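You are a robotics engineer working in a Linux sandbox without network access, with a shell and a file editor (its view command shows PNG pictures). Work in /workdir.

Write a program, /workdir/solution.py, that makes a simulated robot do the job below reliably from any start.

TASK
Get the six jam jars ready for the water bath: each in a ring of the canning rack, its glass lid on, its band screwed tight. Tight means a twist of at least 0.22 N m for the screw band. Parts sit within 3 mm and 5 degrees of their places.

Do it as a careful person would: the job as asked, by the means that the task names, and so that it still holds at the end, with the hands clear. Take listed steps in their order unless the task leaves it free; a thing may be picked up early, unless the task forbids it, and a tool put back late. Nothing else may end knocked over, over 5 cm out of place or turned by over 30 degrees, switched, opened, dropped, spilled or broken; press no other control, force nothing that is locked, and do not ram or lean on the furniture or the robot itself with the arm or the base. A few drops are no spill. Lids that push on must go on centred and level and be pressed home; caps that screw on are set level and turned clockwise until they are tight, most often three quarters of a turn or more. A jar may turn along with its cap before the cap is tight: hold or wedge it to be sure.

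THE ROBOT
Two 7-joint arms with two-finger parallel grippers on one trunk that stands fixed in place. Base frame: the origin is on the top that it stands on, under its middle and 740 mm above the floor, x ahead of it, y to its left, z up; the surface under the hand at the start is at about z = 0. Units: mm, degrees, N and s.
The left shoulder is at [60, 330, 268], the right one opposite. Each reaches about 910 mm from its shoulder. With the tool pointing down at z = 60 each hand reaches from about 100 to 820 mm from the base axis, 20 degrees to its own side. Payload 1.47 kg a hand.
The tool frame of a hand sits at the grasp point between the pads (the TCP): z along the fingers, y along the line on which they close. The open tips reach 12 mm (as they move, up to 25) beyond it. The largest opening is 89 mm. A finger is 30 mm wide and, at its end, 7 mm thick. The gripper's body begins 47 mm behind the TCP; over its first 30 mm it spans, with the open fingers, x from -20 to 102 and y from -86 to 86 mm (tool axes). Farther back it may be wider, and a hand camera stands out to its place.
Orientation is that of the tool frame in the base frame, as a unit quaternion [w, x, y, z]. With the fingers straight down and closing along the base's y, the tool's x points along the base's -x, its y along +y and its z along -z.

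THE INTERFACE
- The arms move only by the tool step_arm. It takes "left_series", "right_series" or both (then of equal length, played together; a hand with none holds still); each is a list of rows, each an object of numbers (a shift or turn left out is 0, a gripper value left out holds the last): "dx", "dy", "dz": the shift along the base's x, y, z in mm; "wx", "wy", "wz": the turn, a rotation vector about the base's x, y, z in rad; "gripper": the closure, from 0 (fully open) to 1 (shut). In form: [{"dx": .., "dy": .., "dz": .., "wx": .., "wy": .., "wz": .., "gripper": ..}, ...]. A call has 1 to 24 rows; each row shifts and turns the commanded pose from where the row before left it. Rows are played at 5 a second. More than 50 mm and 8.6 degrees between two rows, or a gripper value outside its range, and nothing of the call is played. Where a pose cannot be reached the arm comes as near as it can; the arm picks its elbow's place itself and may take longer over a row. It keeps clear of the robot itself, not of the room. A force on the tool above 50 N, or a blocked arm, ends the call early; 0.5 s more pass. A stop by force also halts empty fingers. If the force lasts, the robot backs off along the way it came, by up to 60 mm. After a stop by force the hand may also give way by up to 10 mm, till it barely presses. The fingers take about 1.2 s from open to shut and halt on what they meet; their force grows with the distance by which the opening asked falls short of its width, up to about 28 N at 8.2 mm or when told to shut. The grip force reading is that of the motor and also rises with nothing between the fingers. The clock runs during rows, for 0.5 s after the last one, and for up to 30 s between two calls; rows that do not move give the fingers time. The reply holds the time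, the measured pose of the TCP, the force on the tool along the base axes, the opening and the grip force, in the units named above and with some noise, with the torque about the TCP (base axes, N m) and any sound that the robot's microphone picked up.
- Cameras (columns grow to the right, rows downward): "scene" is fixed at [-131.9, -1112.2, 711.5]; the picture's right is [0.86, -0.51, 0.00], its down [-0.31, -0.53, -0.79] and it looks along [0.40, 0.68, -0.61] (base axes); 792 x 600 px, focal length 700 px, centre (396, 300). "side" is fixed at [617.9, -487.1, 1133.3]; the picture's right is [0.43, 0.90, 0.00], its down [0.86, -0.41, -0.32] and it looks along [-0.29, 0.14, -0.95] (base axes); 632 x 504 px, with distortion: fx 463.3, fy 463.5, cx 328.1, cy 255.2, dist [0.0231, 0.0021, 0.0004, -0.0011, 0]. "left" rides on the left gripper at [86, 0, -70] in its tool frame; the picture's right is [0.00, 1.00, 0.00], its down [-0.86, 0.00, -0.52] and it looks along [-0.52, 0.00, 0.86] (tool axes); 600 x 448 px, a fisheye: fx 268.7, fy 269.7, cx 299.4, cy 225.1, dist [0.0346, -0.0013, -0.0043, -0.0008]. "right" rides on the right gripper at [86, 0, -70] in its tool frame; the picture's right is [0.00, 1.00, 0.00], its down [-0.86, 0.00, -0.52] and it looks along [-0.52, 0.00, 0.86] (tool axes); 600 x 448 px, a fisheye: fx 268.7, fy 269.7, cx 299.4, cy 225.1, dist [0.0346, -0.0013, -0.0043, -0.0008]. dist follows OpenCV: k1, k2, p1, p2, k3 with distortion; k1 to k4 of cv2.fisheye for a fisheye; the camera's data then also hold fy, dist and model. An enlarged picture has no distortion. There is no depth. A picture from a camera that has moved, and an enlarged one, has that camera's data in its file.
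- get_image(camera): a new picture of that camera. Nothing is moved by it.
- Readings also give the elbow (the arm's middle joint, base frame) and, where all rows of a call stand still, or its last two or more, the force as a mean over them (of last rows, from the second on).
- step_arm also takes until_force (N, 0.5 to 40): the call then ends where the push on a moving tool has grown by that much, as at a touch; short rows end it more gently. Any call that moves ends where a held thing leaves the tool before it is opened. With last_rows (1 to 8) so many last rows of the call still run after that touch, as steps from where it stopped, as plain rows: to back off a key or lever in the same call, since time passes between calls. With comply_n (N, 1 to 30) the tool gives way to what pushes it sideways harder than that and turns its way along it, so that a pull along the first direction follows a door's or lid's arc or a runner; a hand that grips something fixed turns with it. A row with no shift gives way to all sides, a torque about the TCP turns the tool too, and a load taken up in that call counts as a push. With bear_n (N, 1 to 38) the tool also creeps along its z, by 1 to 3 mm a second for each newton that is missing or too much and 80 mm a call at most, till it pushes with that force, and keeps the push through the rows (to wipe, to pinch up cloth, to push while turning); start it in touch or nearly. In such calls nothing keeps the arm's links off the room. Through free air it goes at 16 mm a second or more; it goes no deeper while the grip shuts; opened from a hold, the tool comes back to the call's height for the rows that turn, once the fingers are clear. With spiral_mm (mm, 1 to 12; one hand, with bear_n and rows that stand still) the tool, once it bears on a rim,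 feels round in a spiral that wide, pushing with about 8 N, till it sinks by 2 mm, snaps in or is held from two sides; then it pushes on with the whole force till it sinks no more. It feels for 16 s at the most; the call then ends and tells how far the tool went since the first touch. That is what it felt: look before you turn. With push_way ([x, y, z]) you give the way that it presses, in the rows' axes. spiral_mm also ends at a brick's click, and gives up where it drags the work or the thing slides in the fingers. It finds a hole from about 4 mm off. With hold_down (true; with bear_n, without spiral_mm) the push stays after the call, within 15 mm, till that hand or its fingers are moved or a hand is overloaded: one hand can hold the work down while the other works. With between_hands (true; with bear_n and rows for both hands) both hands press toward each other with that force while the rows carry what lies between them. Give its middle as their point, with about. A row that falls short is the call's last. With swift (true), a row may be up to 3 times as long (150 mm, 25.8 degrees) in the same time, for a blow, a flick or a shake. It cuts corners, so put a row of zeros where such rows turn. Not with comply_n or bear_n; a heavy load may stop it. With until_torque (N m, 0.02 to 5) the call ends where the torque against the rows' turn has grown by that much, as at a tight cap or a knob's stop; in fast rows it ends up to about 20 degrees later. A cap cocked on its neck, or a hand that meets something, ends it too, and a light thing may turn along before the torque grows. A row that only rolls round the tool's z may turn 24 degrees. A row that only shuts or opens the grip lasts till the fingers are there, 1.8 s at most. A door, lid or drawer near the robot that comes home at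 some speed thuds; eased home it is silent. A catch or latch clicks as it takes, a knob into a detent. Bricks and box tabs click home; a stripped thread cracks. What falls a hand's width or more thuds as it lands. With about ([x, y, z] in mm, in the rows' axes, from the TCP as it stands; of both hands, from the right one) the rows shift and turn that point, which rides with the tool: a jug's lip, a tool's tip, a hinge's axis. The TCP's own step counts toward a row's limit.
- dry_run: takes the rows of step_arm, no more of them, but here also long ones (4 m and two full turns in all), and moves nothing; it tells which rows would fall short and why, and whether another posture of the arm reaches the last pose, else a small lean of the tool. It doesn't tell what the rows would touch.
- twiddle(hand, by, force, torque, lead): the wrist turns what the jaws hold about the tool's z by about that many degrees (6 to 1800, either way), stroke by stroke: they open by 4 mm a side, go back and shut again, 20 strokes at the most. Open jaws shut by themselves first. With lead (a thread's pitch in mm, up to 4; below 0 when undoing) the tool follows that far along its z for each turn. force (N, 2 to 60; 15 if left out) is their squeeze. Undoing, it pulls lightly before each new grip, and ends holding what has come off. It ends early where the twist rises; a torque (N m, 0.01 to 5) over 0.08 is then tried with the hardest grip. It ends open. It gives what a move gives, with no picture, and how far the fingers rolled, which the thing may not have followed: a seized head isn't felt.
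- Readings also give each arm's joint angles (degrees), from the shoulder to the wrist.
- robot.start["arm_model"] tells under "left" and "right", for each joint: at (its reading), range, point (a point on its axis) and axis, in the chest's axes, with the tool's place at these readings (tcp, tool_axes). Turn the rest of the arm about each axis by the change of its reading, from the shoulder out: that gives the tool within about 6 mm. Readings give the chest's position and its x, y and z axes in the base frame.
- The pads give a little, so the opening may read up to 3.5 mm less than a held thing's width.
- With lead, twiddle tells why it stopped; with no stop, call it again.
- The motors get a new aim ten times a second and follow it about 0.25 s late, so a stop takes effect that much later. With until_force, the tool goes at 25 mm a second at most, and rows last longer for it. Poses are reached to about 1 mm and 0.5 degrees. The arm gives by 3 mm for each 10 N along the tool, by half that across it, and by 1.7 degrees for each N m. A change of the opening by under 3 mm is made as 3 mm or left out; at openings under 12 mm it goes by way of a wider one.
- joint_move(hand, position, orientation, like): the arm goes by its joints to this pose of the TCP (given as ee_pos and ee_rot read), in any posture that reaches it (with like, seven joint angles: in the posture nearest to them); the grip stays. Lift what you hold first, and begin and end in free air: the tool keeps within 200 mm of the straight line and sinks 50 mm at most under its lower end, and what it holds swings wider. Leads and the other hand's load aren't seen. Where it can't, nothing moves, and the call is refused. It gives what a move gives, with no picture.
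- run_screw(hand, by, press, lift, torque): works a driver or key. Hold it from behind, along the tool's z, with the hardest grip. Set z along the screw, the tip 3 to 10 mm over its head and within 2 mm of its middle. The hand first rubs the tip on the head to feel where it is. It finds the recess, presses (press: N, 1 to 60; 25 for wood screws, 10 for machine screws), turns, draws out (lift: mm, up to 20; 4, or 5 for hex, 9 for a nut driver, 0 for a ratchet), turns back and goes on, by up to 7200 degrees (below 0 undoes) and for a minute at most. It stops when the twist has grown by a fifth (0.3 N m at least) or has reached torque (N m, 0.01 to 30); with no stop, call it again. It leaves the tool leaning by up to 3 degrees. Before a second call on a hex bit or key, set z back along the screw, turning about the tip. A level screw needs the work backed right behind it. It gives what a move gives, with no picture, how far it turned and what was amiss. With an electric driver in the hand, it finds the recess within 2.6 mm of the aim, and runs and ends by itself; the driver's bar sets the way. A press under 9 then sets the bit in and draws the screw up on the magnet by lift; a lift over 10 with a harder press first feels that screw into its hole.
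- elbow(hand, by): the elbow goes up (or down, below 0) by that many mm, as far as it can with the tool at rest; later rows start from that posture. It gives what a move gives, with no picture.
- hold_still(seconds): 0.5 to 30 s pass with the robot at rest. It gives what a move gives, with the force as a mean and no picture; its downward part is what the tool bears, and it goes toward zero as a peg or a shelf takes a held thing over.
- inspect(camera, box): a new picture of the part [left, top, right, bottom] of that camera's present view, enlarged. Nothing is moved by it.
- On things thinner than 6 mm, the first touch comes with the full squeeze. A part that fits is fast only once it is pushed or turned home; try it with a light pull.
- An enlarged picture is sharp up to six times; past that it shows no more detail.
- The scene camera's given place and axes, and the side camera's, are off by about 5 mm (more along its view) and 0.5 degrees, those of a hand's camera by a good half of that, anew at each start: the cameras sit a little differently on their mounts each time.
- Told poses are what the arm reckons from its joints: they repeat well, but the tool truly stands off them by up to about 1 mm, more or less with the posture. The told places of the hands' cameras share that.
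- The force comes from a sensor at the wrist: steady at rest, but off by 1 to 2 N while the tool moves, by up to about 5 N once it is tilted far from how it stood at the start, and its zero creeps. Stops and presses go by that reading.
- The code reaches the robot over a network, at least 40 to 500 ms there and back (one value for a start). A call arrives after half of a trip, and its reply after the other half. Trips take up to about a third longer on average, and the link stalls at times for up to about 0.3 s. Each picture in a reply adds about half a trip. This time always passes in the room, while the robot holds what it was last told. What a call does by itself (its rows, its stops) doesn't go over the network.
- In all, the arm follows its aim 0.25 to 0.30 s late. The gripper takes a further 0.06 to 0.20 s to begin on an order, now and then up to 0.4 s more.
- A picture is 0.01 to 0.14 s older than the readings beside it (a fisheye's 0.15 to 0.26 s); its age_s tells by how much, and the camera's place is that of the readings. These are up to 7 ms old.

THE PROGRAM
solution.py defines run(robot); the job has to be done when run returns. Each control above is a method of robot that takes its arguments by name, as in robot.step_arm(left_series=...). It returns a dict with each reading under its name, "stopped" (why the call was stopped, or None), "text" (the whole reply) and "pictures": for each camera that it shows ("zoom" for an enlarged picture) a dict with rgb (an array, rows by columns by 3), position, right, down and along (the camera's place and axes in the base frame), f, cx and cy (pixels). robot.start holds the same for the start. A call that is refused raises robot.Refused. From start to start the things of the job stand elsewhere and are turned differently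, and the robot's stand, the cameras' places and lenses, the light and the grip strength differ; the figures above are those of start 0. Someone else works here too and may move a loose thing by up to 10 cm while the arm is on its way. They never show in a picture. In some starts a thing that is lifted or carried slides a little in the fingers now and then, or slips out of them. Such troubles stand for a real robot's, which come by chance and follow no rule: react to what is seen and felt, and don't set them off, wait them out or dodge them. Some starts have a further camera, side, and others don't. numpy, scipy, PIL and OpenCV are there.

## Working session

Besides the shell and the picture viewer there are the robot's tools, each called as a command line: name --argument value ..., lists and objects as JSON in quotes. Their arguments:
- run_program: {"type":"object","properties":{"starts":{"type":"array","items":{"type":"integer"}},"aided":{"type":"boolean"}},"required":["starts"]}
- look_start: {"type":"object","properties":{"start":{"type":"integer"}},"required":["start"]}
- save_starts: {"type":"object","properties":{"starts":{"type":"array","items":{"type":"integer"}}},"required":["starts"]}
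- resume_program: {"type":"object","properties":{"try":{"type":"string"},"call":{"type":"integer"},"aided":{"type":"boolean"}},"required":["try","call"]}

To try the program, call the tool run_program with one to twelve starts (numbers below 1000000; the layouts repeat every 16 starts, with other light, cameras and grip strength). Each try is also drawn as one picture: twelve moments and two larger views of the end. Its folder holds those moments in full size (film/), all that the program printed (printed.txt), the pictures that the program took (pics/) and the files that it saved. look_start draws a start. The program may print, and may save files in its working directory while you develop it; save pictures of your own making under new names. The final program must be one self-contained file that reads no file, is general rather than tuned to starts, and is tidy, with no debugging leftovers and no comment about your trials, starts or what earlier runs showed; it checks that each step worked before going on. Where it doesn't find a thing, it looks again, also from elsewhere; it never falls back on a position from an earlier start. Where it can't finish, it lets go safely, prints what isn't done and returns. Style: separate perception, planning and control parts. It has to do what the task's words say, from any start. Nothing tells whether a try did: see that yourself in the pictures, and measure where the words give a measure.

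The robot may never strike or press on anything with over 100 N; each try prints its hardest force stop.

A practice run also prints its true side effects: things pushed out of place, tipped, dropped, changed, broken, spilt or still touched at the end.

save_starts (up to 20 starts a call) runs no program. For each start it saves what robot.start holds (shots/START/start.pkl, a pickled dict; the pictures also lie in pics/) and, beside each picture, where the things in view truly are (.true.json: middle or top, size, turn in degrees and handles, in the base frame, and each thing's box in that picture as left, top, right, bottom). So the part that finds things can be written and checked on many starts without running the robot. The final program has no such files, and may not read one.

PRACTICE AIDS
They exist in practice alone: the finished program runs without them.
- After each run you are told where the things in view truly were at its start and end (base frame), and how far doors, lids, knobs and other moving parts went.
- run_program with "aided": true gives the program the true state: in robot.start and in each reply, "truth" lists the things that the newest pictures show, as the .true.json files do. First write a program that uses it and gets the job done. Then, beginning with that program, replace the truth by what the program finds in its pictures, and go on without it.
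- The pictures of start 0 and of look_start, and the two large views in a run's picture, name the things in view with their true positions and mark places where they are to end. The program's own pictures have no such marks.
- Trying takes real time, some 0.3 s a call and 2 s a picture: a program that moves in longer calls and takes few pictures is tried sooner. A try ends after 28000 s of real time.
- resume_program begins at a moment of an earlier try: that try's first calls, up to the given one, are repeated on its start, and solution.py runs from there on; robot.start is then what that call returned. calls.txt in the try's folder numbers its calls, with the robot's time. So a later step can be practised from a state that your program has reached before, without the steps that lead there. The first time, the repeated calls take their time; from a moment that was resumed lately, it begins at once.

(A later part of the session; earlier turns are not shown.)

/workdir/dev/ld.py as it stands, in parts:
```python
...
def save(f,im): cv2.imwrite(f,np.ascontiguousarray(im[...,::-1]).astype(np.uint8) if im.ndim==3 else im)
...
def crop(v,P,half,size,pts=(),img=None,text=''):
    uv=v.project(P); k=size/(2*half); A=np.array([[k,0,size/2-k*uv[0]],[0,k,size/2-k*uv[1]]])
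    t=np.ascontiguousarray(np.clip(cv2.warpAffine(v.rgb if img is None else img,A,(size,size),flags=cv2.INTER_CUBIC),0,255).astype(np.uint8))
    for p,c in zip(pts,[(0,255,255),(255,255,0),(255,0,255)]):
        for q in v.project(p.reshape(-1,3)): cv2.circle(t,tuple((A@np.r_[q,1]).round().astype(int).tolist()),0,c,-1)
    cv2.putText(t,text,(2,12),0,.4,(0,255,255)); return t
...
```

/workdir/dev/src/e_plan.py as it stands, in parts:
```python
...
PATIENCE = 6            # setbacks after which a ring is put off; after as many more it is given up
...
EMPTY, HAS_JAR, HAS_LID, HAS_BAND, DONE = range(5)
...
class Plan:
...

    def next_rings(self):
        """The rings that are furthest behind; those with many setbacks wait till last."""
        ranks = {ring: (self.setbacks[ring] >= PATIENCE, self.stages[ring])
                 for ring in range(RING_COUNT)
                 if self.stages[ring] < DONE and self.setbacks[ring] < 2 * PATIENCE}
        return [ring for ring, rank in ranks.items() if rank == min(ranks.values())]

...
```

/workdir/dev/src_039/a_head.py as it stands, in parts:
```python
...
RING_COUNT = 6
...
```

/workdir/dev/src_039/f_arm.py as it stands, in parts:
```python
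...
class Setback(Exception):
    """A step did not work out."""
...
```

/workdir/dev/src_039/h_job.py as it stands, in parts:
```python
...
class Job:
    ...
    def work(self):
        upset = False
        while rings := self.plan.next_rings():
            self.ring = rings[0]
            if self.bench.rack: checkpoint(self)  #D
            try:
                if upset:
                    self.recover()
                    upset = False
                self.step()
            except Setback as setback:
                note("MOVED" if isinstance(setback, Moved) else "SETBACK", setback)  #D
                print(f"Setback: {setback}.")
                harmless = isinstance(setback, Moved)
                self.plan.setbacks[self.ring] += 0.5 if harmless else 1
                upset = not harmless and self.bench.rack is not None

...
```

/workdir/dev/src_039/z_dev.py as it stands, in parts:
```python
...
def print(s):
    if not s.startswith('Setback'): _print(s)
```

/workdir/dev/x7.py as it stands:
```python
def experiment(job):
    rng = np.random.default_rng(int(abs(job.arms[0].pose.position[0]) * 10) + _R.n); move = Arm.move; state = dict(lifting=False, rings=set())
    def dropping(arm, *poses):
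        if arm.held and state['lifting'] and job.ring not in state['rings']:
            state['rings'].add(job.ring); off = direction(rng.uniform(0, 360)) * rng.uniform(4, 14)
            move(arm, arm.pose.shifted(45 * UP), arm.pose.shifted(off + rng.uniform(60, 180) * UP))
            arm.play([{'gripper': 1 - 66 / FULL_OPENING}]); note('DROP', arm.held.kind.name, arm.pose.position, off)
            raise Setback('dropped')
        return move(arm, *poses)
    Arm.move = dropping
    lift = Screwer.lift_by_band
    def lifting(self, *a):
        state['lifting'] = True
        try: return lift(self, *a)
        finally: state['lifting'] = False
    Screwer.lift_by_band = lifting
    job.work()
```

run_program --starts '[100,101,102,103,104,105,116,117,120,121]'

```text
start 100: the program ran to its end; ended at 1667 s after 845 calls; force stops 0; side effects: none; picture: runs/040_start100/film.png
truly, at the start (base frame, mm): canning rack middle [378.0, 100.0, 35.0], turned -95.0 degrees; red jam jar middle [318.0, 291.0, 40.0], turned 3.0 degrees; glass lid middle [185.0, 276.0, 7.0], turned 89.0 degrees; red jam jar middle [524.0, 445.0, 40.0], turned 169.0 degrees; glass lid middle [424.0, 418.0, 7.0], turned -110.0 degrees; red jam jar middle [230.0, 405.0, 40.0], turned -130.0 degrees; glass lid middle [337.0, 527.0, 7.0], turned 107.0 degrees; red jam jar middle [439.0, 294.0, 40.0], turned -77.0 degrees; glass lid middle [257.0, -89.0, 7.0], turned -83.0 degrees; red jam jar middle [337.0, 424.0, 40.0], turned -76.0 degrees; glass lid middle [201.0, -169.0, 7.0], turned -86.0 degrees; red jam jar middle [517.0, 530.0, 40.0], turned -88.0 degrees; glass lid middle [184.0, -285.0, 7.0], turned -179.0 degrees; screw band middle [399.0, -166.0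, 11.0], turned 38.0 degrees; screw band middle [174.0, 28.0, 11.0], turned -151.0 degrees; screw band middle [291.0, -280.0, 11.0], turned -123.0 degrees
truly, at the end (base frame, mm): canning rack middle [378.0, 99.0, 35.0], turned -95.0 degrees; red jam jar middle [451.0, 132.0, 48.0], turned -21.0 degrees; glass lid middle [443.0, 53.0, 88.0], turned -56.0 degrees; red jam jar middle [305.0, 66.0, 48.0], turned 107.0 degrees; glass lid middle [313.0, 145.0, 88.0], turned -165.0 degrees; red jam jar middle [443.0, 52.0, 48.0], turned -174.0 degrees; glass lid middle [452.0, 133.0, 88.0], turned -158.0 degrees; red jam jar middle [313.0, 145.0, 48.0], turned 7.0 degrees; glass lid middle [386.0, 180.0, 88.0], turned 138.0 degrees; red jam jar middle [386.0, 180.0, 48.0], turned -158.0 degrees; glass lid middle [370.0, 20.0, 88.0], turned -40.0 degrees; red jam jar middle [370.0, 20.0, 48.0], turned -89.0 degrees; glass lid middle [305.0, 66.0, 88.0], turned 50.0 degrees; screw band middle [313.0, 145.0, 87.0], turned -11.0 degrees; screw band middle [386.0, 180.0, 87.0], turned 135.0 degrees; screw band middle [443.0, 52.0, 87.0], turned 60.0 degrees

start 101: the program ran to its end; ended at 1550 s after 886 calls; force stops 0; side effects: none; picture: runs/040_start101/film.png
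truly, at the start (base frame, mm): canning rack middle [374.0, 10.0, 35.0], turned -84.0 degrees; red jam jar middle [167.0, 6.0, 40.0], turned 165.0 degrees; glass lid middle [206.0, 406.0, 7.0], turned -32.0 degrees; red jam jar middle [127.0, 149.0, 40.0], turned 125.0 degrees; glass lid middle [209.0, 235.0, 7.0], turned -7.0 degrees; red jam jar middle [354.0, 312.0, 40.0], turned -59.0 degrees; glass lid middle [356.0, 418.0, 7.0], turned -54.0 degrees; red jam jar middle [381.0, 214.0, 40.0], turned -166.0 degrees; glass lid middle [150.0, -112.0, 7.0], turned -175.0 degrees; red jam jar middle [456.0, 341.0, 40.0], turned -71.0 degrees; glass lid middle [235.0, -213.0, 7.0], turned 70.0 degrees; red jam jar middle [577.0, 335.0, 40.0], turned -154.0 degrees; glass lid middle [358.0, -421.0, 7.0], turned 103.0 degrees; screw band middle [330.0, -190.0, 11.0], turned -89.0 degrees; screw band middle [469.0, -186.0, 11.0], turned 86.0 degrees; screw band middle [123.0, -215.0, 11.0], turned -9.0 degrees
truly, at the end (base frame, mm): canning rack middle [374.0, 10.0, 35.0], turned -84.0 degrees; red jam jar middle [382.0, -69.0, 48.0], turned -13.0 degrees; glass lid middle [438.0, 58.0, 88.0], turned 8.0 degrees; red jam jar middle [448.0, -21.0, 48.0], turned -162.0 degrees; glass lid middle [365.0, 92.0, 88.0], turned 41.0 degrees; red jam jar middle [302.0, 42.0, 48.0], turned 64.0 degrees; glass lid middle [302.0, 41.0, 88.0], turned 76.0 degrees; red jam jar middle [437.0, 58.0, 48.0], turned 147.0 degrees; glass lid middle [309.0, -37.0, 88.0], turned -59.0 degrees; red jam jar middle [365.0, 91.0, 48.0], turned -88.0 degrees; glass lid middle [382.0, -69.0, 88.0], turned -84.0 degrees; red jam jar middle [309.0, -37.0, 48.0], turned 173.0 degrees; glass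 lid middle [448.0, -22.0, 88.0], turned 64.0 degrees; screw band middle [302.0, 42.0, 87.0], turned 10.0 degrees; screw band middle [365.0, 91.0, 87.0], turned -62.0 degrees; screw band middle [437.0, 58.0, 87.0], turned 40.0 degrees
Setback: the lid slipped out of the hand.
Setback: joint_move was refused: it found no way there; nothing moved.

start 102: the program ran to its end; ended at 1853 s after 948 calls; force stops 0; side effects: none; picture: runs/040_start102/film.png
truly, at the start (base frame, mm): canning rack middle [366.0, 102.0, 35.0], turned 89.0 degrees; red jam jar middle [343.0, 290.0, 40.0], turned -5.0 degrees; glass lid middle [124.0, 174.0, 7.0], turned 67.0 degrees; red jam jar middle [377.0, 515.0, 40.0], turned 153.0 degrees; glass lid middle [258.0, 344.0, 7.0], turned 8.0 degrees; red jam jar middle [346.0, 425.0, 40.0], turned 2.0 degrees; glass lid middle [184.0, 510.0, 7.0], turned 17.0 degrees; red jam jar middle [426.0, 348.0, 40.0], turned -77.0 degrees; glass lid middle [303.0, -166.0, 7.0], turned -51.0 degrees; red jam jar middle [512.0, 330.0, 40.0], turned 1.0 degrees; glass lid middle [140.0, -250.0, 7.0], turned 143.0 degrees; red jam jar middle [609.0, 383.0, 40.0], turned -163.0 degrees; glass lid middle [413.0, -352.0, 7.0], turned -3.0 degrees; screw band middle [547.0, -344.0, 11.0], turned 17.0 degrees; screw band middle [153.0, 58.0, 11.0], turned -116.0 degrees; screw band middle [302.0, -257.0, 11.0], turned 100.0 degrees
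truly, at the end (base frame, mm): canning rack middle [366.0, 102.0, 35.0], turned 89.0 degrees; red jam jar middle [436.0, 61.0, 48.0], turned -84.0 degrees; glass lid middle [436.0, 141.0, 88.0], turned -40.0 degrees; red jam jar middle [297.0, 144.0, 48.0], turned 66.0 degrees; glass lid middle [367.0, 183.0, 88.0], turned 84.0 degrees; red jam jar middle [367.0, 183.0, 48.0], turned -23.0 degrees; glass lid middle [297.0, 144.0, 88.0], turned 125.0 degrees; red jam jar middle [295.0, 62.0, 48.0], turned -106.0 degrees; glass lid middle [364.0, 21.0, 88.0], turned 142.0 degrees; red jam jar middle [437.0, 141.0, 48.0], turned 155.0 degrees; glass lid middle [436.0, 60.0, 88.0], turned 28.0 degrees; red jam jar middle [364.0, 21.0, 48.0], turned 32.0 degrees; glass lid middle [295.0, 62.0, 88.0], turned -58.0 degrees; screw band middle [364.0, 21.0, 87.0], turned 85.0 degrees; screw band middle [437.0, 141.0, 87.0], turned 151.0 degrees; screw band middle [436.0, 61.0, 87.0], turned -95.0 degrees
Setback: the jar slipped out of the hand.
Setback: the closed jar slipped out of the hand.

start 103: the program ran to its end; ended at 1582 s after 838 calls; force stops 0; side effects: none; picture: runs/040_start103/film.png
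truly, at the start (base frame, mm): canning rack middle [367.0, -295.0, 35.0], turned -92.0 degrees; red jam jar middle [153.0, -183.0, 40.0], turned -163.0 degrees; glass lid middle [247.0, -99.0, 7.0], turned -99.0 degrees; red jam jar middle [334.0, -48.0, 40.0], turned -48.0 degrees; glass lid middle [419.0, -118.0, 7.0], turned 92.0 degrees; red jam jar middle [358.0, 60.0, 40.0], turned -51.0 degrees; glass lid middle [191.0, 74.0, 7.0], turned 179.0 degrees; red jam jar middle [506.0, -115.0, 40.0], turned -81.0 degrees; glass lid middle [186.0, -379.0, 7.0], turned -9.0 degrees; red jam jar middle [599.0, -27.0, 40.0], turned -103.0 degrees; glass lid middle [82.0, -484.0, 7.0], turned 170.0 degrees; red jam jar middle [511.0, 112.0, 40.0], turned 143.0 degrees; glass lid middle [400.0, -735.0, 7.0], turned -9.0 degrees; screw band middle [250.0, -496.0, 11.0], turned 112.0 degrees; screw band middle [267.0, -639.0, 11.0], turned -146.0 degrees; screw band middle [123.0, -672.0, 11.0], turned -168.0 degrees
truly, at the end (base frame, mm): canning rack middle [367.0, -295.0, 35.0], turned -92.0 degrees; red jam jar middle [438.0, -258.0, 48.0], turned -107.0 degrees; glass lid middle [298.0, -333.0, 88.0], turned -131.0 degrees; red jam jar middle [371.0, -215.0, 48.0], turned 9.0 degrees; glass lid middle [299.0, -253.0, 88.0], turned -108.0 degrees; red jam jar middle [300.0, -253.0, 48.0], turned -122.0 degrees; glass lid middle [370.0, -215.0, 88.0], turned -100.0 degrees; red jam jar middle [365.0, -376.0, 48.0], turned -120.0 degrees; glass lid middle [365.0, -375.0, 88.0], turned 158.0 degrees; red jam jar middle [297.0, -332.0, 48.0], turned 47.0 degrees; glass lid middle [434.0, -338.0, 88.0], turned 107.0 degrees; red jam jar middle [434.0, -338.0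, 48.0], turned -47.0 degrees; glass lid middle [438.0, -258.0, 88.0], turned -117.0 degrees; screw band middle [371.0, -215.0, 87.0], turned -13.0 degrees; screw band middle [300.0, -253.0, 87.0], turned 51.0 degrees; screw band middle [438.0, -258.0, 87.0], turned -115.0 degrees

start 104: the program ran to its end; ended at 1552 s after 925 calls; force stops 0; side effects: none; picture: runs/040_start104/film.png
truly, at the start (base frame, mm): canning rack middle [357.0, -481.0, 35.0], turned -90.0 degrees; red jam jar middle [178.0, -244.0, 40.0], turned -47.0 degrees; glass lid middle [283.0, -310.0, 7.0], turned -49.0 degrees; red jam jar middle [541.0, -103.0, 40.0], turned -4.0 degrees; glass lid middle [144.0, -121.0, 7.0], turned 109.0 degrees; red jam jar middle [294.0, -103.0, 40.0], turned 162.0 degrees; glass lid middle [434.0, -85.0, 7.0], turned 38.0 degrees; red jam jar middle [422.0, -295.0, 40.0], turned 88.0 degrees; glass lid middle [145.0, -524.0, 7.0], turned 1.0 degrees; red jam jar middle [368.0, -197.0, 40.0], turned -177.0 degrees; glass lid middle [343.0, -839.0, 7.0], turned 139.0 degrees; red jam jar middle [534.0, -197.0, 40.0], turned -83.0 degrees; glass lid middle [130.0, -614.0, 7.0], turned -60.0 degrees; screw band middle [327.0, -655.0, 11.0], turned -110.0 degrees; screw band middle [429.0, -754.0, 11.0], turned -1.0 degrees; screw band middle [60.0, -766.0, 11.0], turned -117.0 degrees
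truly, at the end (base frame, mm): canning rack middle [357.0, -481.0, 35.0], turned -90.0 degrees; red jam jar middle [289.0, -442.0, 48.0], turned -164.0 degrees; glass lid middle [289.0, -442.0, 88.0], turned 44.0 degrees; red jam jar middle [427.0, -521.0, 48.0], turned 59.0 degrees; glass lid middle [427.0, -522.0, 88.0], turned 49.0 degrees; red jam jar middle [358.0, -561.0, 48.0], turned -38.0 degrees; glass lid middle [426.0, -441.0, 88.0], turned -131.0 degrees; red jam jar middle [358.0, -401.0, 48.0], turned 123.0 degrees; glass lid middle [357.0, -400.0, 88.0], turned 146.0 degrees; red jam jar middle [288.0, -522.0, 48.0], turned -88.0 degrees; glass lid middle [289.0, -522.0, 88.0], turned -109.0 degrees; red jam jar middle [426.0, -441.0, 48.0], turned -83.0 degrees; glass lid middle [358.0, -561.0, 88.0], turned 80.0 degrees; screw band middle [358.0, -401.0, 87.0], turned -118.0 degrees; screw band middle [289.0, -442.0, 87.0], turned 16.0 degrees; screw band middle [426.0, -441.0, 87.0], turned 59.0 degrees
Setback: the grip missed the jar.

start 105: the program ran to its end; ended at 1559 s after 958 calls; force stops 0; side effects: none; picture: runs/040_start105/film.png
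truly, at the start (base frame, mm): canning rack middle [355.0, 110.0, 35.0], turned -90.0 degrees; red jam jar middle [332.0, 298.0, 40.0], turned -99.0 degrees; glass lid middle [149.0, 50.0, 7.0], turned -153.0 degrees; red jam jar middle [261.0, 484.0, 40.0], turned 165.0 degrees; glass lid middle [386.0, 429.0, 7.0], turned 95.0 degrees; red jam jar middle [372.0, 512.0, 40.0], turned -81.0 degrees; glass lid middle [233.0, 305.0, 7.0], turned -179.0 degrees; red jam jar middle [446.0, 272.0, 40.0], turned 85.0 degrees; glass lid middle [174.0, 155.0, 7.0], turned 106.0 degrees; red jam jar middle [600.0, 487.0, 40.0], turned -107.0 degrees; glass lid middle [454.0, -107.0, 7.0], turned -85.0 degrees; red jam jar middle [474.0, 359.0, 40.0], turned -59.0 degrees; glass lid middle [392.0, -383.0, 7.0], turned 157.0 degrees; screw band middle [367.0, -268.0, 11.0], turned -33.0 degrees; screw band middle [349.0, -141.0, 11.0], turned 145.0 degrees; screw band middle [271.0, -354.0, 11.0], turned 70.0 degrees
truly, at the end (base frame, mm): canning rack middle [355.0, 110.0, 35.0], turned -90.0 degrees; red jam jar middle [286.0, 70.0, 48.0], turned 125.0 degrees; glass lid middle [355.0, 191.0, 88.0], turned -12.0 degrees; red jam jar middle [424.0, 149.0, 48.0], turned 73.0 degrees; glass lid middle [286.0, 149.0, 88.0], turned -108.0 degrees; red jam jar middle [425.0, 70.0, 48.0], turned -64.0 degrees; glass lid middle [424.0, 150.0, 88.0], turned -55.0 degrees; red jam jar middle [356.0, 191.0, 48.0], turned -179.0 degrees; glass lid middle [426.0, 70.0, 88.0], turned -140.0 degrees; red jam jar middle [355.0, 31.0, 48.0], turned -60.0 degrees; glass lid middle [286.0, 70.0, 88.0], turned -168.0 degrees; red jam jar middle [286.0, 150.0, 48.0], turned 126.0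 degrees; glass lid middle [355.0, 31.0, 88.0], turned -100.0 degrees; screw band middle [286.0, 70.0, 87.0], turned 107.0 degrees; screw band middle [425.0, 70.0, 87.0], turned 166.0 degrees; screw band middle [355.0, 31.0, 87.0], turned 11.0 degrees
Setback: the jar slipped out of the hand.
Setback: the grip missed the jar.
Setback: the closed jar slipped out of the hand.

start 116: the program ran to its end; ended at 1440 s after 861 calls; force stops 0; side effects: none; picture: runs/040_start116/film.png
truly, at the start (base frame, mm): canning rack middle [378.0, 100.0, 35.0], turned -95.0 degrees; red jam jar middle [317.0, 291.0, 40.0], turned 3.0 degrees; glass lid middle [185.0, 276.0, 7.0], turned 89.0 degrees; red jam jar middle [523.0, 445.0, 40.0], turned 169.0 degrees; glass lid middle [424.0, 418.0, 7.0], turned -110.0 degrees; red jam jar middle [230.0, 405.0, 40.0], turned -130.0 degrees; glass lid middle [337.0, 527.0, 7.0], turned 107.0 degrees; red jam jar middle [439.0, 294.0, 40.0], turned -77.0 degrees; glass lid middle [257.0, -89.0, 7.0], turned -83.0 degrees; red jam jar middle [337.0, 425.0, 40.0], turned -76.0 degrees; glass lid middle [201.0, -169.0, 7.0], turned -86.0 degrees; red jam jar middle [517.0, 530.0, 40.0], turned -88.0 degrees; glass lid middle [184.0, -285.0, 7.0], turned -179.0 degrees; screw band middle [399.0, -166.0, 11.0], turned 38.0 degrees; screw band middle [174.0, 29.0, 11.0], turned -151.0 degrees; screw band middle [291.0, -280.0, 11.0], turned -123.0 degrees
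truly, at the end (base frame, mm): canning rack middle [378.0, 100.0, 35.0], turned -95.0 degrees; red jam jar middle [386.0, 179.0, 48.0], turned -27.0 degrees; glass lid middle [443.0, 53.0, 88.0], turned -66.0 degrees; red jam jar middle [370.0, 19.0, 48.0], turned 24.0 degrees; glass lid middle [312.0, 147.0, 88.0], turned 158.0 degrees; red jam jar middle [444.0, 53.0, 48.0], turned -165.0 degrees; glass lid middle [386.0, 180.0, 88.0], turned -87.0 degrees; red jam jar middle [306.0, 67.0, 48.0], turned -35.0 degrees; glass lid middle [451.0, 133.0, 88.0], turned -51.0 degrees; red jam jar middle [451.0, 133.0, 48.0], turned 172.0 degrees; glass lid middle [306.0, 66.0, 88.0], turned -163.0 degrees; red jam jar middle [312.0, 147.0, 48.0], turned -108.0 degrees; glass lid middle [370.0, 20.0, 88.0], turned -17.0 degrees; screw band middle [306.0, 67.0, 87.0], turned 114.0 degrees; screw band middle [451.0, 133.0, 87.0], turned 5.0 degrees; screw band middle [444.0, 53.0, 87.0], turned -24.0 degrees
Setback: joint_move was refused: it found no way there; nothing moved.

start 117: the program ran to its end; ended at 1571 s after 894 calls; force stops 0; side effects: none; picture: runs/040_start117/film.png
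truly, at the start (base frame, mm): canning rack middle [374.0, 10.0, 35.0], turned -84.0 degrees; red jam jar middle [167.0, 6.0, 40.0], turned 165.0 degrees; glass lid middle [206.0, 406.0, 7.0], turned -32.0 degrees; red jam jar middle [127.0, 149.0, 40.0], turned 125.0 degrees; glass lid middle [209.0, 235.0, 7.0], turned -7.0 degrees; red jam jar middle [354.0, 312.0, 40.0], turned -59.0 degrees; glass lid middle [356.0, 418.0, 7.0], turned -54.0 degrees; red jam jar middle [381.0, 214.0, 40.0], turned -166.0 degrees; glass lid middle [150.0, -112.0, 7.0], turned -175.0 degrees; red jam jar middle [456.0, 341.0, 40.0], turned -71.0 degrees; glass lid middle [235.0, -213.0, 7.0], turned 70.0 degrees; red jam jar middle [577.0, 335.0, 40.0], turned -154.0 degrees; glass lid middle [358.0, -421.0, 7.0], turned 103.0 degrees; screw band middle [330.0, -190.0, 11.0], turned -89.0 degrees; screw band middle [469.0, -186.0, 11.0], turned 86.0 degrees; screw band middle [123.0, -215.0, 11.0], turned -9.0 degrees
truly, at the end (base frame, mm): canning rack middle [374.0, 10.0, 35.0], turned -84.0 degrees; red jam jar middle [384.0, -69.0, 48.0], turned -15.0 degrees; glass lid middle [440.0, 57.0, 88.0], turned -52.0 degrees; red jam jar middle [440.0, 58.0, 48.0], turned 153.0 degrees; glass lid middle [366.0, 91.0, 88.0], turned 130.0 degrees; red jam jar middle [366.0, 90.0, 48.0], turned 10.0 degrees; glass lid middle [301.0, 41.0, 88.0], turned 93.0 degrees; red jam jar middle [301.0, 42.0, 48.0], turned 156.0 degrees; glass lid middle [448.0, -22.0, 88.0], turned 8.0 degrees; red jam jar middle [311.0, -38.0, 48.0], turned -180.0 degrees; glass lid middle [310.0, -37.0, 88.0], turned 174.0 degrees; red jam jar middle [449.0, -22.0, 48.0], turned 154.0 degrees; glass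 lid middle [384.0, -70.0, 88.0], turned -99.0 degrees; screw band middle [384.0, -69.0, 87.0], turned -74.0 degrees; screw band middle [311.0, -38.0, 87.0], turned -5.0 degrees; screw band middle [440.0, 58.0, 87.0], turned 40.0 degrees
Setback: the lid slipped out of the hand.

start 120: the program ran to its end; ended at 1321 s after 783 calls; force stops 0; side effects: none; picture: runs/040_start120/film.png
truly, at the start (base frame, mm): canning rack middle [357.0, -481.0, 35.0], turned -90.0 degrees; red jam jar middle [178.0, -244.0, 40.0], turned -47.0 degrees; glass lid middle [283.0, -310.0, 7.0], turned -49.0 degrees; red jam jar middle [541.0, -103.0, 40.0], turned -4.0 degrees; glass lid middle [144.0, -121.0, 7.0], turned 109.0 degrees; red jam jar middle [294.0, -103.0, 40.0], turned 162.0 degrees; glass lid middle [434.0, -86.0, 7.0], turned 38.0 degrees; red jam jar middle [422.0, -295.0, 40.0], turned 88.0 degrees; glass lid middle [145.0, -524.0, 7.0], turned 1.0 degrees; red jam jar middle [368.0, -197.0, 40.0], turned -177.0 degrees; glass lid middle [342.0, -839.0, 7.0], turned 139.0 degrees; red jam jar middle [534.0, -197.0, 40.0], turned -83.0 degrees; glass lid middle [130.0, -614.0, 7.0], turned -60.0 degrees; screw band middle [326.0, -655.0, 11.0], turned -110.0 degrees; screw band middle [428.0, -754.0, 11.0], turned -1.0 degrees; screw band middle [60.0, -766.0, 11.0], turned -117.0 degrees
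truly, at the end (base frame, mm): canning rack middle [356.0, -481.0, 35.0], turned -90.0 degrees; red jam jar middle [426.0, -521.0, 48.0], turned 1.0 degrees; glass lid middle [426.0, -520.0, 88.0], turned -80.0 degrees; red jam jar middle [288.0, -442.0, 48.0], turned -31.0 degrees; glass lid middle [357.0, -561.0, 88.0], turned -86.0 degrees; red jam jar middle [357.0, -561.0, 48.0], turned -49.0 degrees; glass lid middle [426.0, -440.0, 88.0], turned -9.0 degrees; red jam jar middle [355.0, -402.0, 48.0], turned 105.0 degrees; glass lid middle [356.0, -401.0, 88.0], turned 120.0 degrees; red jam jar middle [287.0, -521.0, 48.0], turned -90.0 degrees; glass lid middle [288.0, -521.0, 88.0], turned -110.0 degrees; red jam jar middle [426.0, -439.0, 48.0], turned -162.0 degrees; glass lid middle [288.0, -442.0, 88.0], turned 134.0 degrees; screw band middle [287.0, -521.0, 87.0], turned 111.0 degrees; screw band middle [288.0, -442.0, 87.0], turned -43.0 degrees; screw band middle [426.0, -439.0, 87.0], turned 59.0 degrees

start 121: the program ran to its end; ended at 1559 s after 934 calls; force stops 0; side effects: none; picture: runs/040_start121/film.png
truly, at the start (base frame, mm): canning rack middle [355.0, 110.0, 35.0], turned -90.0 degrees; red jam jar middle [332.0, 298.0, 40.0], turned -99.0 degrees; glass lid middle [149.0, 50.0, 7.0], turned -153.0 degrees; red jam jar middle [261.0, 484.0, 40.0], turned 165.0 degrees; glass lid middle [385.0, 429.0, 7.0], turned 95.0 degrees; red jam jar middle [372.0, 512.0, 40.0], turned -81.0 degrees; glass lid middle [233.0, 306.0, 7.0], turned -179.0 degrees; red jam jar middle [446.0, 273.0, 40.0], turned 85.0 degrees; glass lid middle [174.0, 155.0, 7.0], turned 106.0 degrees; red jam jar middle [600.0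, 487.0, 40.0], turned -107.0 degrees; glass lid middle [454.0, -107.0, 7.0], turned -85.0 degrees; red jam jar middle [474.0, 360.0, 40.0], turned -59.0 degrees; glass lid middle [392.0, -383.0, 7.0], turned 157.0 degrees; screw band middle [368.0, -267.0, 11.0], turned -33.0 degrees; screw band middle [349.0, -141.0, 11.0], turned 145.0 degrees; screw band middle [271.0, -354.0, 11.0], turned 70.0 degrees
truly, at the end (base frame, mm): canning rack middle [355.0, 110.0, 35.0], turned -90.0 degrees; red jam jar middle [287.0, 70.0, 48.0], turned -68.0 degrees; glass lid middle [424.0, 69.0, 88.0], turned -64.0 degrees; red jam jar middle [356.0, 29.0, 48.0], turned 58.0 degrees; glass lid middle [426.0, 150.0, 88.0], turned 173.0 degrees; red jam jar middle [426.0, 150.0, 48.0], turned -137.0 degrees; glass lid middle [356.0, 191.0, 88.0], turned -79.0 degrees; red jam jar middle [356.0, 190.0, 48.0], turned 163.0 degrees; glass lid middle [286.0, 149.0, 88.0], turned 37.0 degrees; red jam jar middle [424.0, 69.0, 48.0], turned 12.0 degrees; glass lid middle [287.0, 70.0, 88.0], turned -174.0 degrees; red jam jar middle [287.0, 150.0, 48.0], turned 152.0 degrees; glass lid middle [356.0, 29.0, 88.0], turned -97.0 degrees; screw band middle [287.0, 70.0, 87.0], turned 107.0 degrees; screw band middle [287.0, 150.0, 87.0], turned 112.0 degrees; screw band middle [356.0, 29.0, 87.0], turned 9.0 degrees
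Setback: the grip missed the jar.
Setback: the lid slipped out of the hand.
Setback: the lid slipped out of the hand.
```

```bash
cd /workdir; cmp solution.py dev/final_039.py && echo same; python3 - <<'E'
import glob
from PIL import Image, ImageDraw
ims=[]
for s in (100,101,102,103,104,105,116,117,120,121):
    f=sorted(glob.glob(f'runs/040_start{s}/pics/*.png'),key=lambda p:int(p.split('/')[-1].split('_')[0]))[-1]
    im=Image.open(f).convert('RGB').crop((120,0,480,300)); ImageDraw.Draw(im).text((4,4),f'{s} '+f.split('/')[-1],fill='yellow'); ims.append(im)
M=Image.new('RGB',(360*4,300*3))
for i,im in enumerate(ims): M.paste(im,(360*(i%4),300*(i//4)))
M.save('dev/m40.png')
E
cat runs/039_*/printed.txt runs/040_*/printed.txt | sort | uniq -c; echo tries with slips: $(grep -l slipped runs/039_*/printed.txt runs/040_*/printed.txt | wc -l)
```

```text
same
      3 Setback: joint_move was refused: it found no way there; nothing moved.
      3 Setback: the closed jar slipped out of the hand.
      1 Setback: the fingers met something on their way round the jar.
      4 Setback: the grip missed the jar.
      1 Setback: the grip missed the lid.
      3 Setback: the jar slipped out of the hand.
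      5 Setback: the lid slipped out of the hand.
tries with slips: 8
```

View /workdir/dev/m40.png

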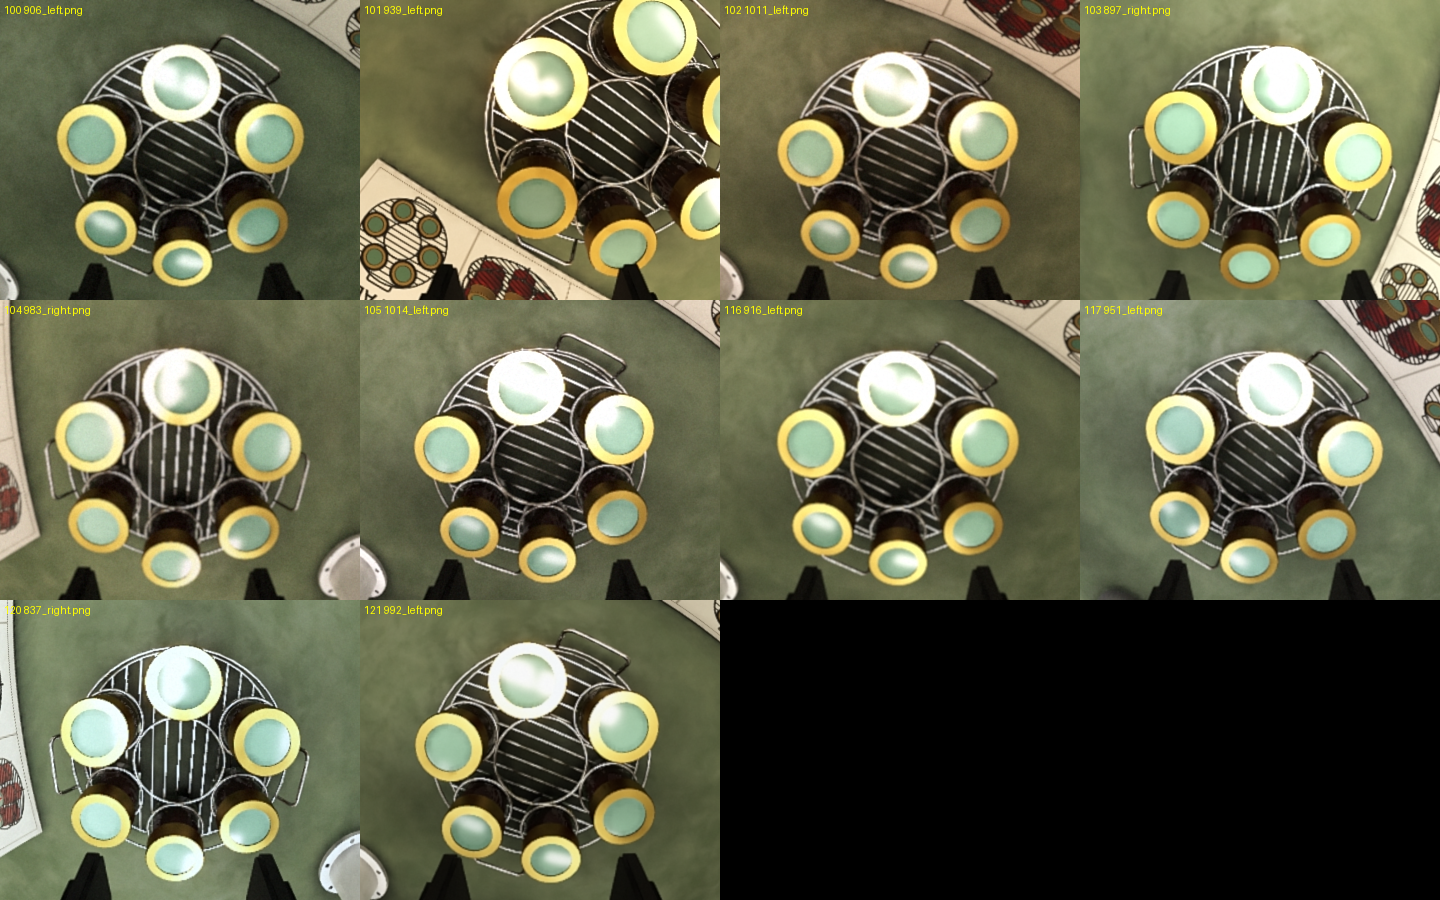

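```bash
cd /workdir; tail -14 runs/040_start101/calls.txt; echo; tail -28 runs/040_start117/calls.txt; ls runs/040_start101/film | tail -1; python3 - <<'E'
import glob
from PIL import Image
f=sorted(glob.glob('runs/040_start101/film/*.png'))[-1]
im=Image.open(f); print(im.size); im.save('dev/m1.png')
E
```

```text
872 1528.0 s step_arm
873 1529.1 s hold_still
874 1534.5 s step_arm
875 1536.1 s step_arm
876 1537.2 s step_arm
877 1538.4 s step_arm
878 1539.6 s hold_still
879 1539.9 s get_image
880 1540.2 s dry_run
881 1541.7 s step_arm
882 1542.0 s dry_run
883 1543.4 s step_arm
884 1546.7 s joint_move
885 1549.7 s joint_move

867 1528.5 s get_image
868 1530.2 s step_arm
869 1531.5 s step_arm
870 1532.6 s hold_still
871 1538.1 s step_arm
872 1539.6 s step_arm
873 1540.9 s step_arm
874 1542.2 s step_arm
875 1543.3 s hold_still
876 1543.5 s get_image
877 1543.8 s dry_run
878 1545.3 s step_arm
879 1548.3 s joint_move
880 1548.5 s dry_run
881 1550.2 s step_arm
882 1551.4 s hold_still
883 1551.5 s get_image
884 1551.8 s dry_run
885 1555.3 s step_arm
886 1556.5 s hold_still
887 1556.6 s get_image
888 1556.9 s dry_run
889 1560.4 s step_arm
890 1561.5 s hold_still
891 1561.7 s get_image
892 1565.7 s dry_run
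893 1567.2 s step_arm
894 1570.7 s joint_move
11_1550s.png
(640, 400)
```

View /workdir/runs/040_start101/film.png

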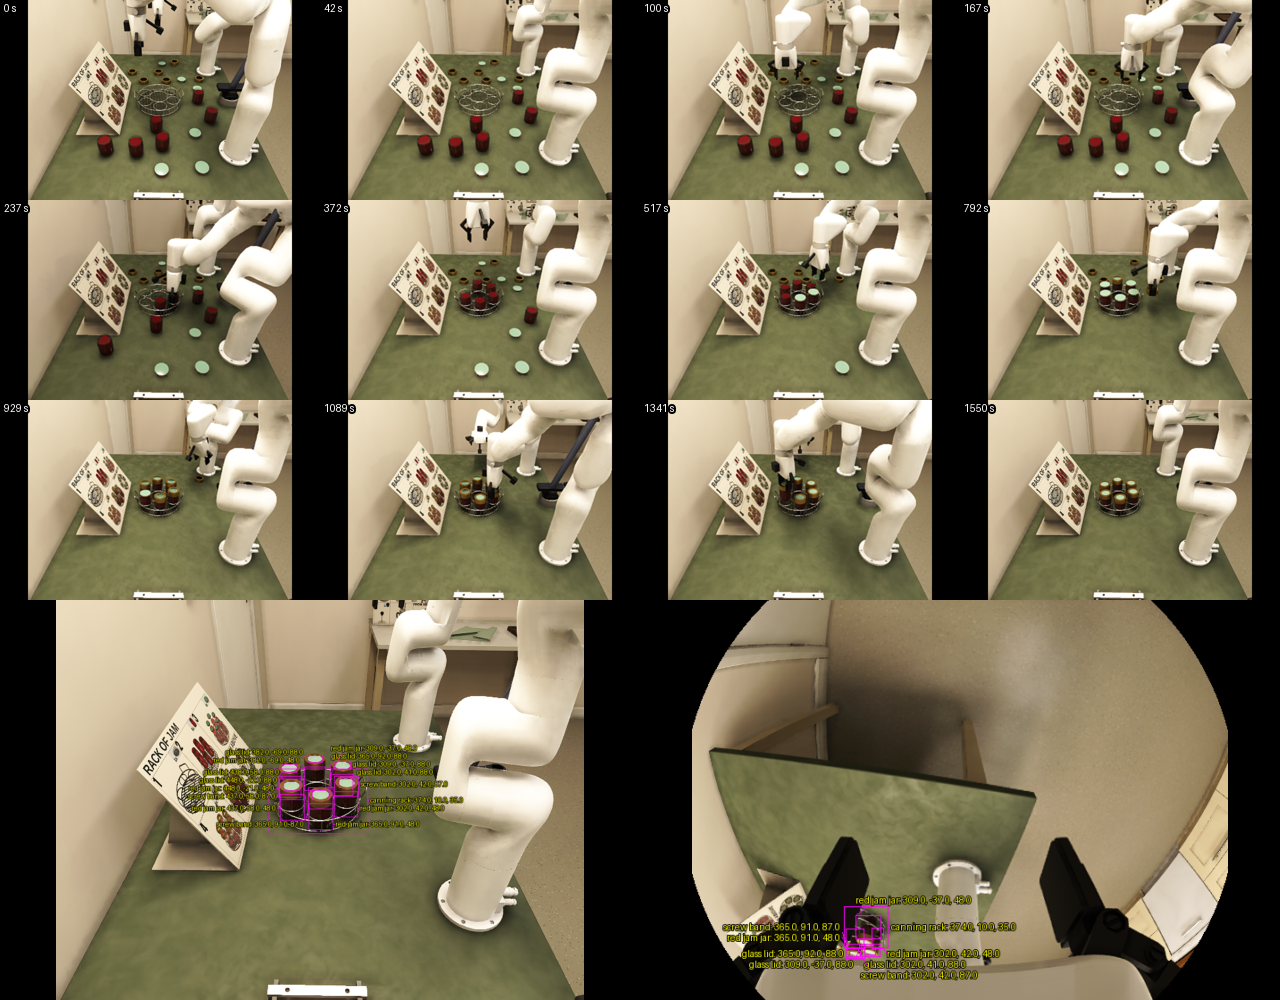

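```bash
cd /workdir; python3 - <<'E'
p='dev/src/e_plan.py'; s=open(p).read()
old='''    def next_rings(self):
        """The rings that are furthest behind; those with many setbacks wait till last."""
        ranks = {ring: (self.setbacks[ring] >= PATIENCE, self.stages[ring])
                 for ring in range(RING_COUNT)
                 if self.stages[ring] < DONE and self.setbacks[ring] < 2 * PATIENCE}
'''
new='''    def given_up(self, ring):
        return self.setbacks[ring] >= 2 * PATIENCE

    def next_rings(self):
        """The rings that are furthest behind; those with many setbacks wait till last."""
        ranks = {ring: (self.setbacks[ring] >= PATIENCE, stage)
                 for ring, stage in enumerate(self.stages)
                 if stage < DONE and not self.given_up(ring)}
'''
assert old in s
open(p,'w').write(s.replace(old,new))
p='dev/src/h_job.py'; s=open(p).read()
old='''        upset = False
        while rings := self.plan.next_rings():
            self.ring = rings[0]
'''
new='''        """Goes on while a ring is left to work at, or the last setback is not cleared up."""
        upset = False
        while (rings := self.plan.next_rings()) or (upset and not self.plan.given_up(self.ring)):
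            self.ring = rings[0] if rings else self.ring
'''
assert old in s
open(p,'w').write(s.replace(old,new))
open('dev/x8.py','w').write('''def experiment(job):
    read = job.lookout.read_rack; state = []
    def once():
        if not state:
            state.append(1); raise Setback('forced before the last look')
        read()
    job.lookout.read_rack = once
    job.work()
''')
E
ck=$(ls runs/038_start74 | grep '^ck' | sed 's/ck//;s/.pkl//' | sort -n | tail -1); echo $ck; python3 dev/build.py runs/038_start74/ck$ck.pkl dev/x8.py; sed -n "$((ck-1)),$((ck+2))p" runs/038_start74/calls.txt; grep -c refused runs/038_start74/log.txt
```

```text
1424
2152 lines
1423 2411.0 s hold_still
1424 2411.1 s get_image
1425 2411.5 s dry_run
1426 2412.9 s step_arm
0
```

resume_program --try "038_start74" --call 1424 --aided true

```text
start 74: the program ran to its end; ended at 2565 s after 103 calls; force stops 0; side effects: none; picture: runs/041_start74/film.png
truly, at the start (base frame, mm): canning rack middle [416.0, 81.0, 35.0], turned 179.0 degrees; red jam jar middle [291.0, 398.0, 40.0], turned 51.0 degrees; glass lid middle [393.0, 401.0, 7.0], turned -170.0 degrees; red jam jar middle [139.0, 488.0, 40.0], turned 139.0 degrees; glass lid middle [122.0, 183.0, 7.0], turned -73.0 degrees; red jam jar middle [528.0, 475.0, 40.0], turned -119.0 degrees; glass lid middle [249.0, 284.0, 7.0], turned 152.0 degrees; red jam jar middle [550.0, 384.0, 40.0], turned -167.0 degrees; glass lid middle [213.0, -295.0, 7.0], turned 165.0 degrees; red jam jar middle [463.0, 296.0, 40.0], turned -92.0 degrees; glass lid middle [233.0, 54.0, 7.0], turned 163.0 degrees; red jam jar middle [265.0, 514.0, 40.0], turned -168.0 degrees; glass lid middle [424.0, -215.0,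 7.0], turned -115.0 degrees; screw band middle [95.0, 54.0, 11.0], turned -179.0 degrees; screw band middle [101.0, -108.0, 11.0], turned -111.0 degrees; screw band middle [216.0, -114.0, 11.0], turned 96.0 degrees
truly, at the end (base frame, mm): canning rack middle [417.0, 80.0, 35.0], turned 179.0 degrees; red jam jar middle [336.0, 82.0, 48.0], turned 24.0 degrees; glass lid middle [336.0, 81.0, 88.0], turned 39.0 degrees; red jam jar middle [456.0, 10.0, 48.0], turned -175.0 degrees; glass lid middle [378.0, 150.0, 88.0], turned -66.0 degrees; red jam jar middle [374.0, 10.0, 48.0], turned -21.0 degrees; glass lid middle [497.0, 78.0, 88.0], turned -29.0 degrees; red jam jar middle [458.0, 148.0, 48.0], turned -29.0 degrees; glass lid middle [456.0, 11.0, 88.0], turned -26.0 degrees; red jam jar middle [497.0, 78.0, 48.0], turned -41.0 degrees; glass lid middle [458.0, 147.0, 88.0], turned 44.0 degrees; red jam jar middle [379.0, 150.0, 48.0], turned -53.0 degrees; glass lid middle [375.0, 10.0, 88.0], turned -56.0 degrees; screw band middle [379.0, 150.0, 87.0], turned -60.0 degrees; screw band middle [458.0, 148.0, 87.0], turned 158.0 degrees; screw band middle [497.0, 78.0, 87.0], turned -146.0 degrees
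[1482 2504s] SETBACK forced before the last look
[1527 2565s] end [4, 4, 4, 4, 4, 4] real 205
```

```bash
cd /workdir; tail -20 runs/041_start74/log.txt | grep -v '   rack' | cut -c1-160; python3 dev/build.py final; awk 'length>100' solution.py; cp -r dev/src dev/src_042; cp solution.py dev/final_042.py; diff dev/final_039.py solution.py
```

```text
[1473 2489s]    held [-0.1 -0.2 92. ] slid [-0.  -0.1  0. ] turned 0.0 score 0.91 [7, 14, 34, 115, -10, 53, 97]
[1478 2500s]    touched gap 0.3 [ 455.3    9.6]
[1482 2504s]    seated closed jar [ 0.6  0.4 -0. ] score 0.97 g[456, 11, 88] y-26 t0 r[456, 10, 48] y-175 t0
[1482 2504s] SETBACK forced before the last look
[1500 2524s] read rack [[0, 0, 3], [0, 0, 3], [0, 0, 3], [0, 0, 3], [0, 0, 2], [0, 0, 3]] was [4, 4, 4, 4, 4, 4]
[1512 2541s] FALLEN [] None
[1512 2541s] jar 0 []
[1512 2541s] lid 0 []
[1512 2541s] band 0 []
[1512 2541s] closed jar 0 []
[1524 2556s] read rack [[0, 0, 3], [0, 0, 3], [0, 0, 3], [0, 0, 2], [0, 0, 2], [0, 0, 3]] was [4, 4, 4, 4, 4, 4]
[1527 2565s] end [4, 4, 4, 4, 4, 4] real 205
unused ['HAS_LID', 'run'] []
2055 lines
1219a1220,1222
>     def given_up(self, ring):
>         return self.setbacks[ring] >= 2 * PATIENCE
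> 
1222,1224c1225,1227
<         ranks = {ring: (self.setbacks[ring] >= PATIENCE, self.stages[ring])
<                  for ring in range(RING_COUNT)
<                  if self.stages[ring] < DONE and self.setbacks[ring] < 2 * PATIENCE}
---
>         ranks = {ring: (self.setbacks[ring] >= PATIENCE, stage)
>                  for ring, stage in enumerate(self.stages)
>                  if stage < DONE and not self.given_up(ring)}
1958a1962
>         """Goes on while a ring is left to work at, or the last setback is not cleared up."""
1960,1961c1964,1965
<         while rings := self.plan.next_rings():
<             self.ring = rings[0]
---
>         while (rings := self.plan.next_rings()) or (upset and not self.plan.given_up(self.ring)):
>             self.ring = rings[0] if rings else self.ring
```

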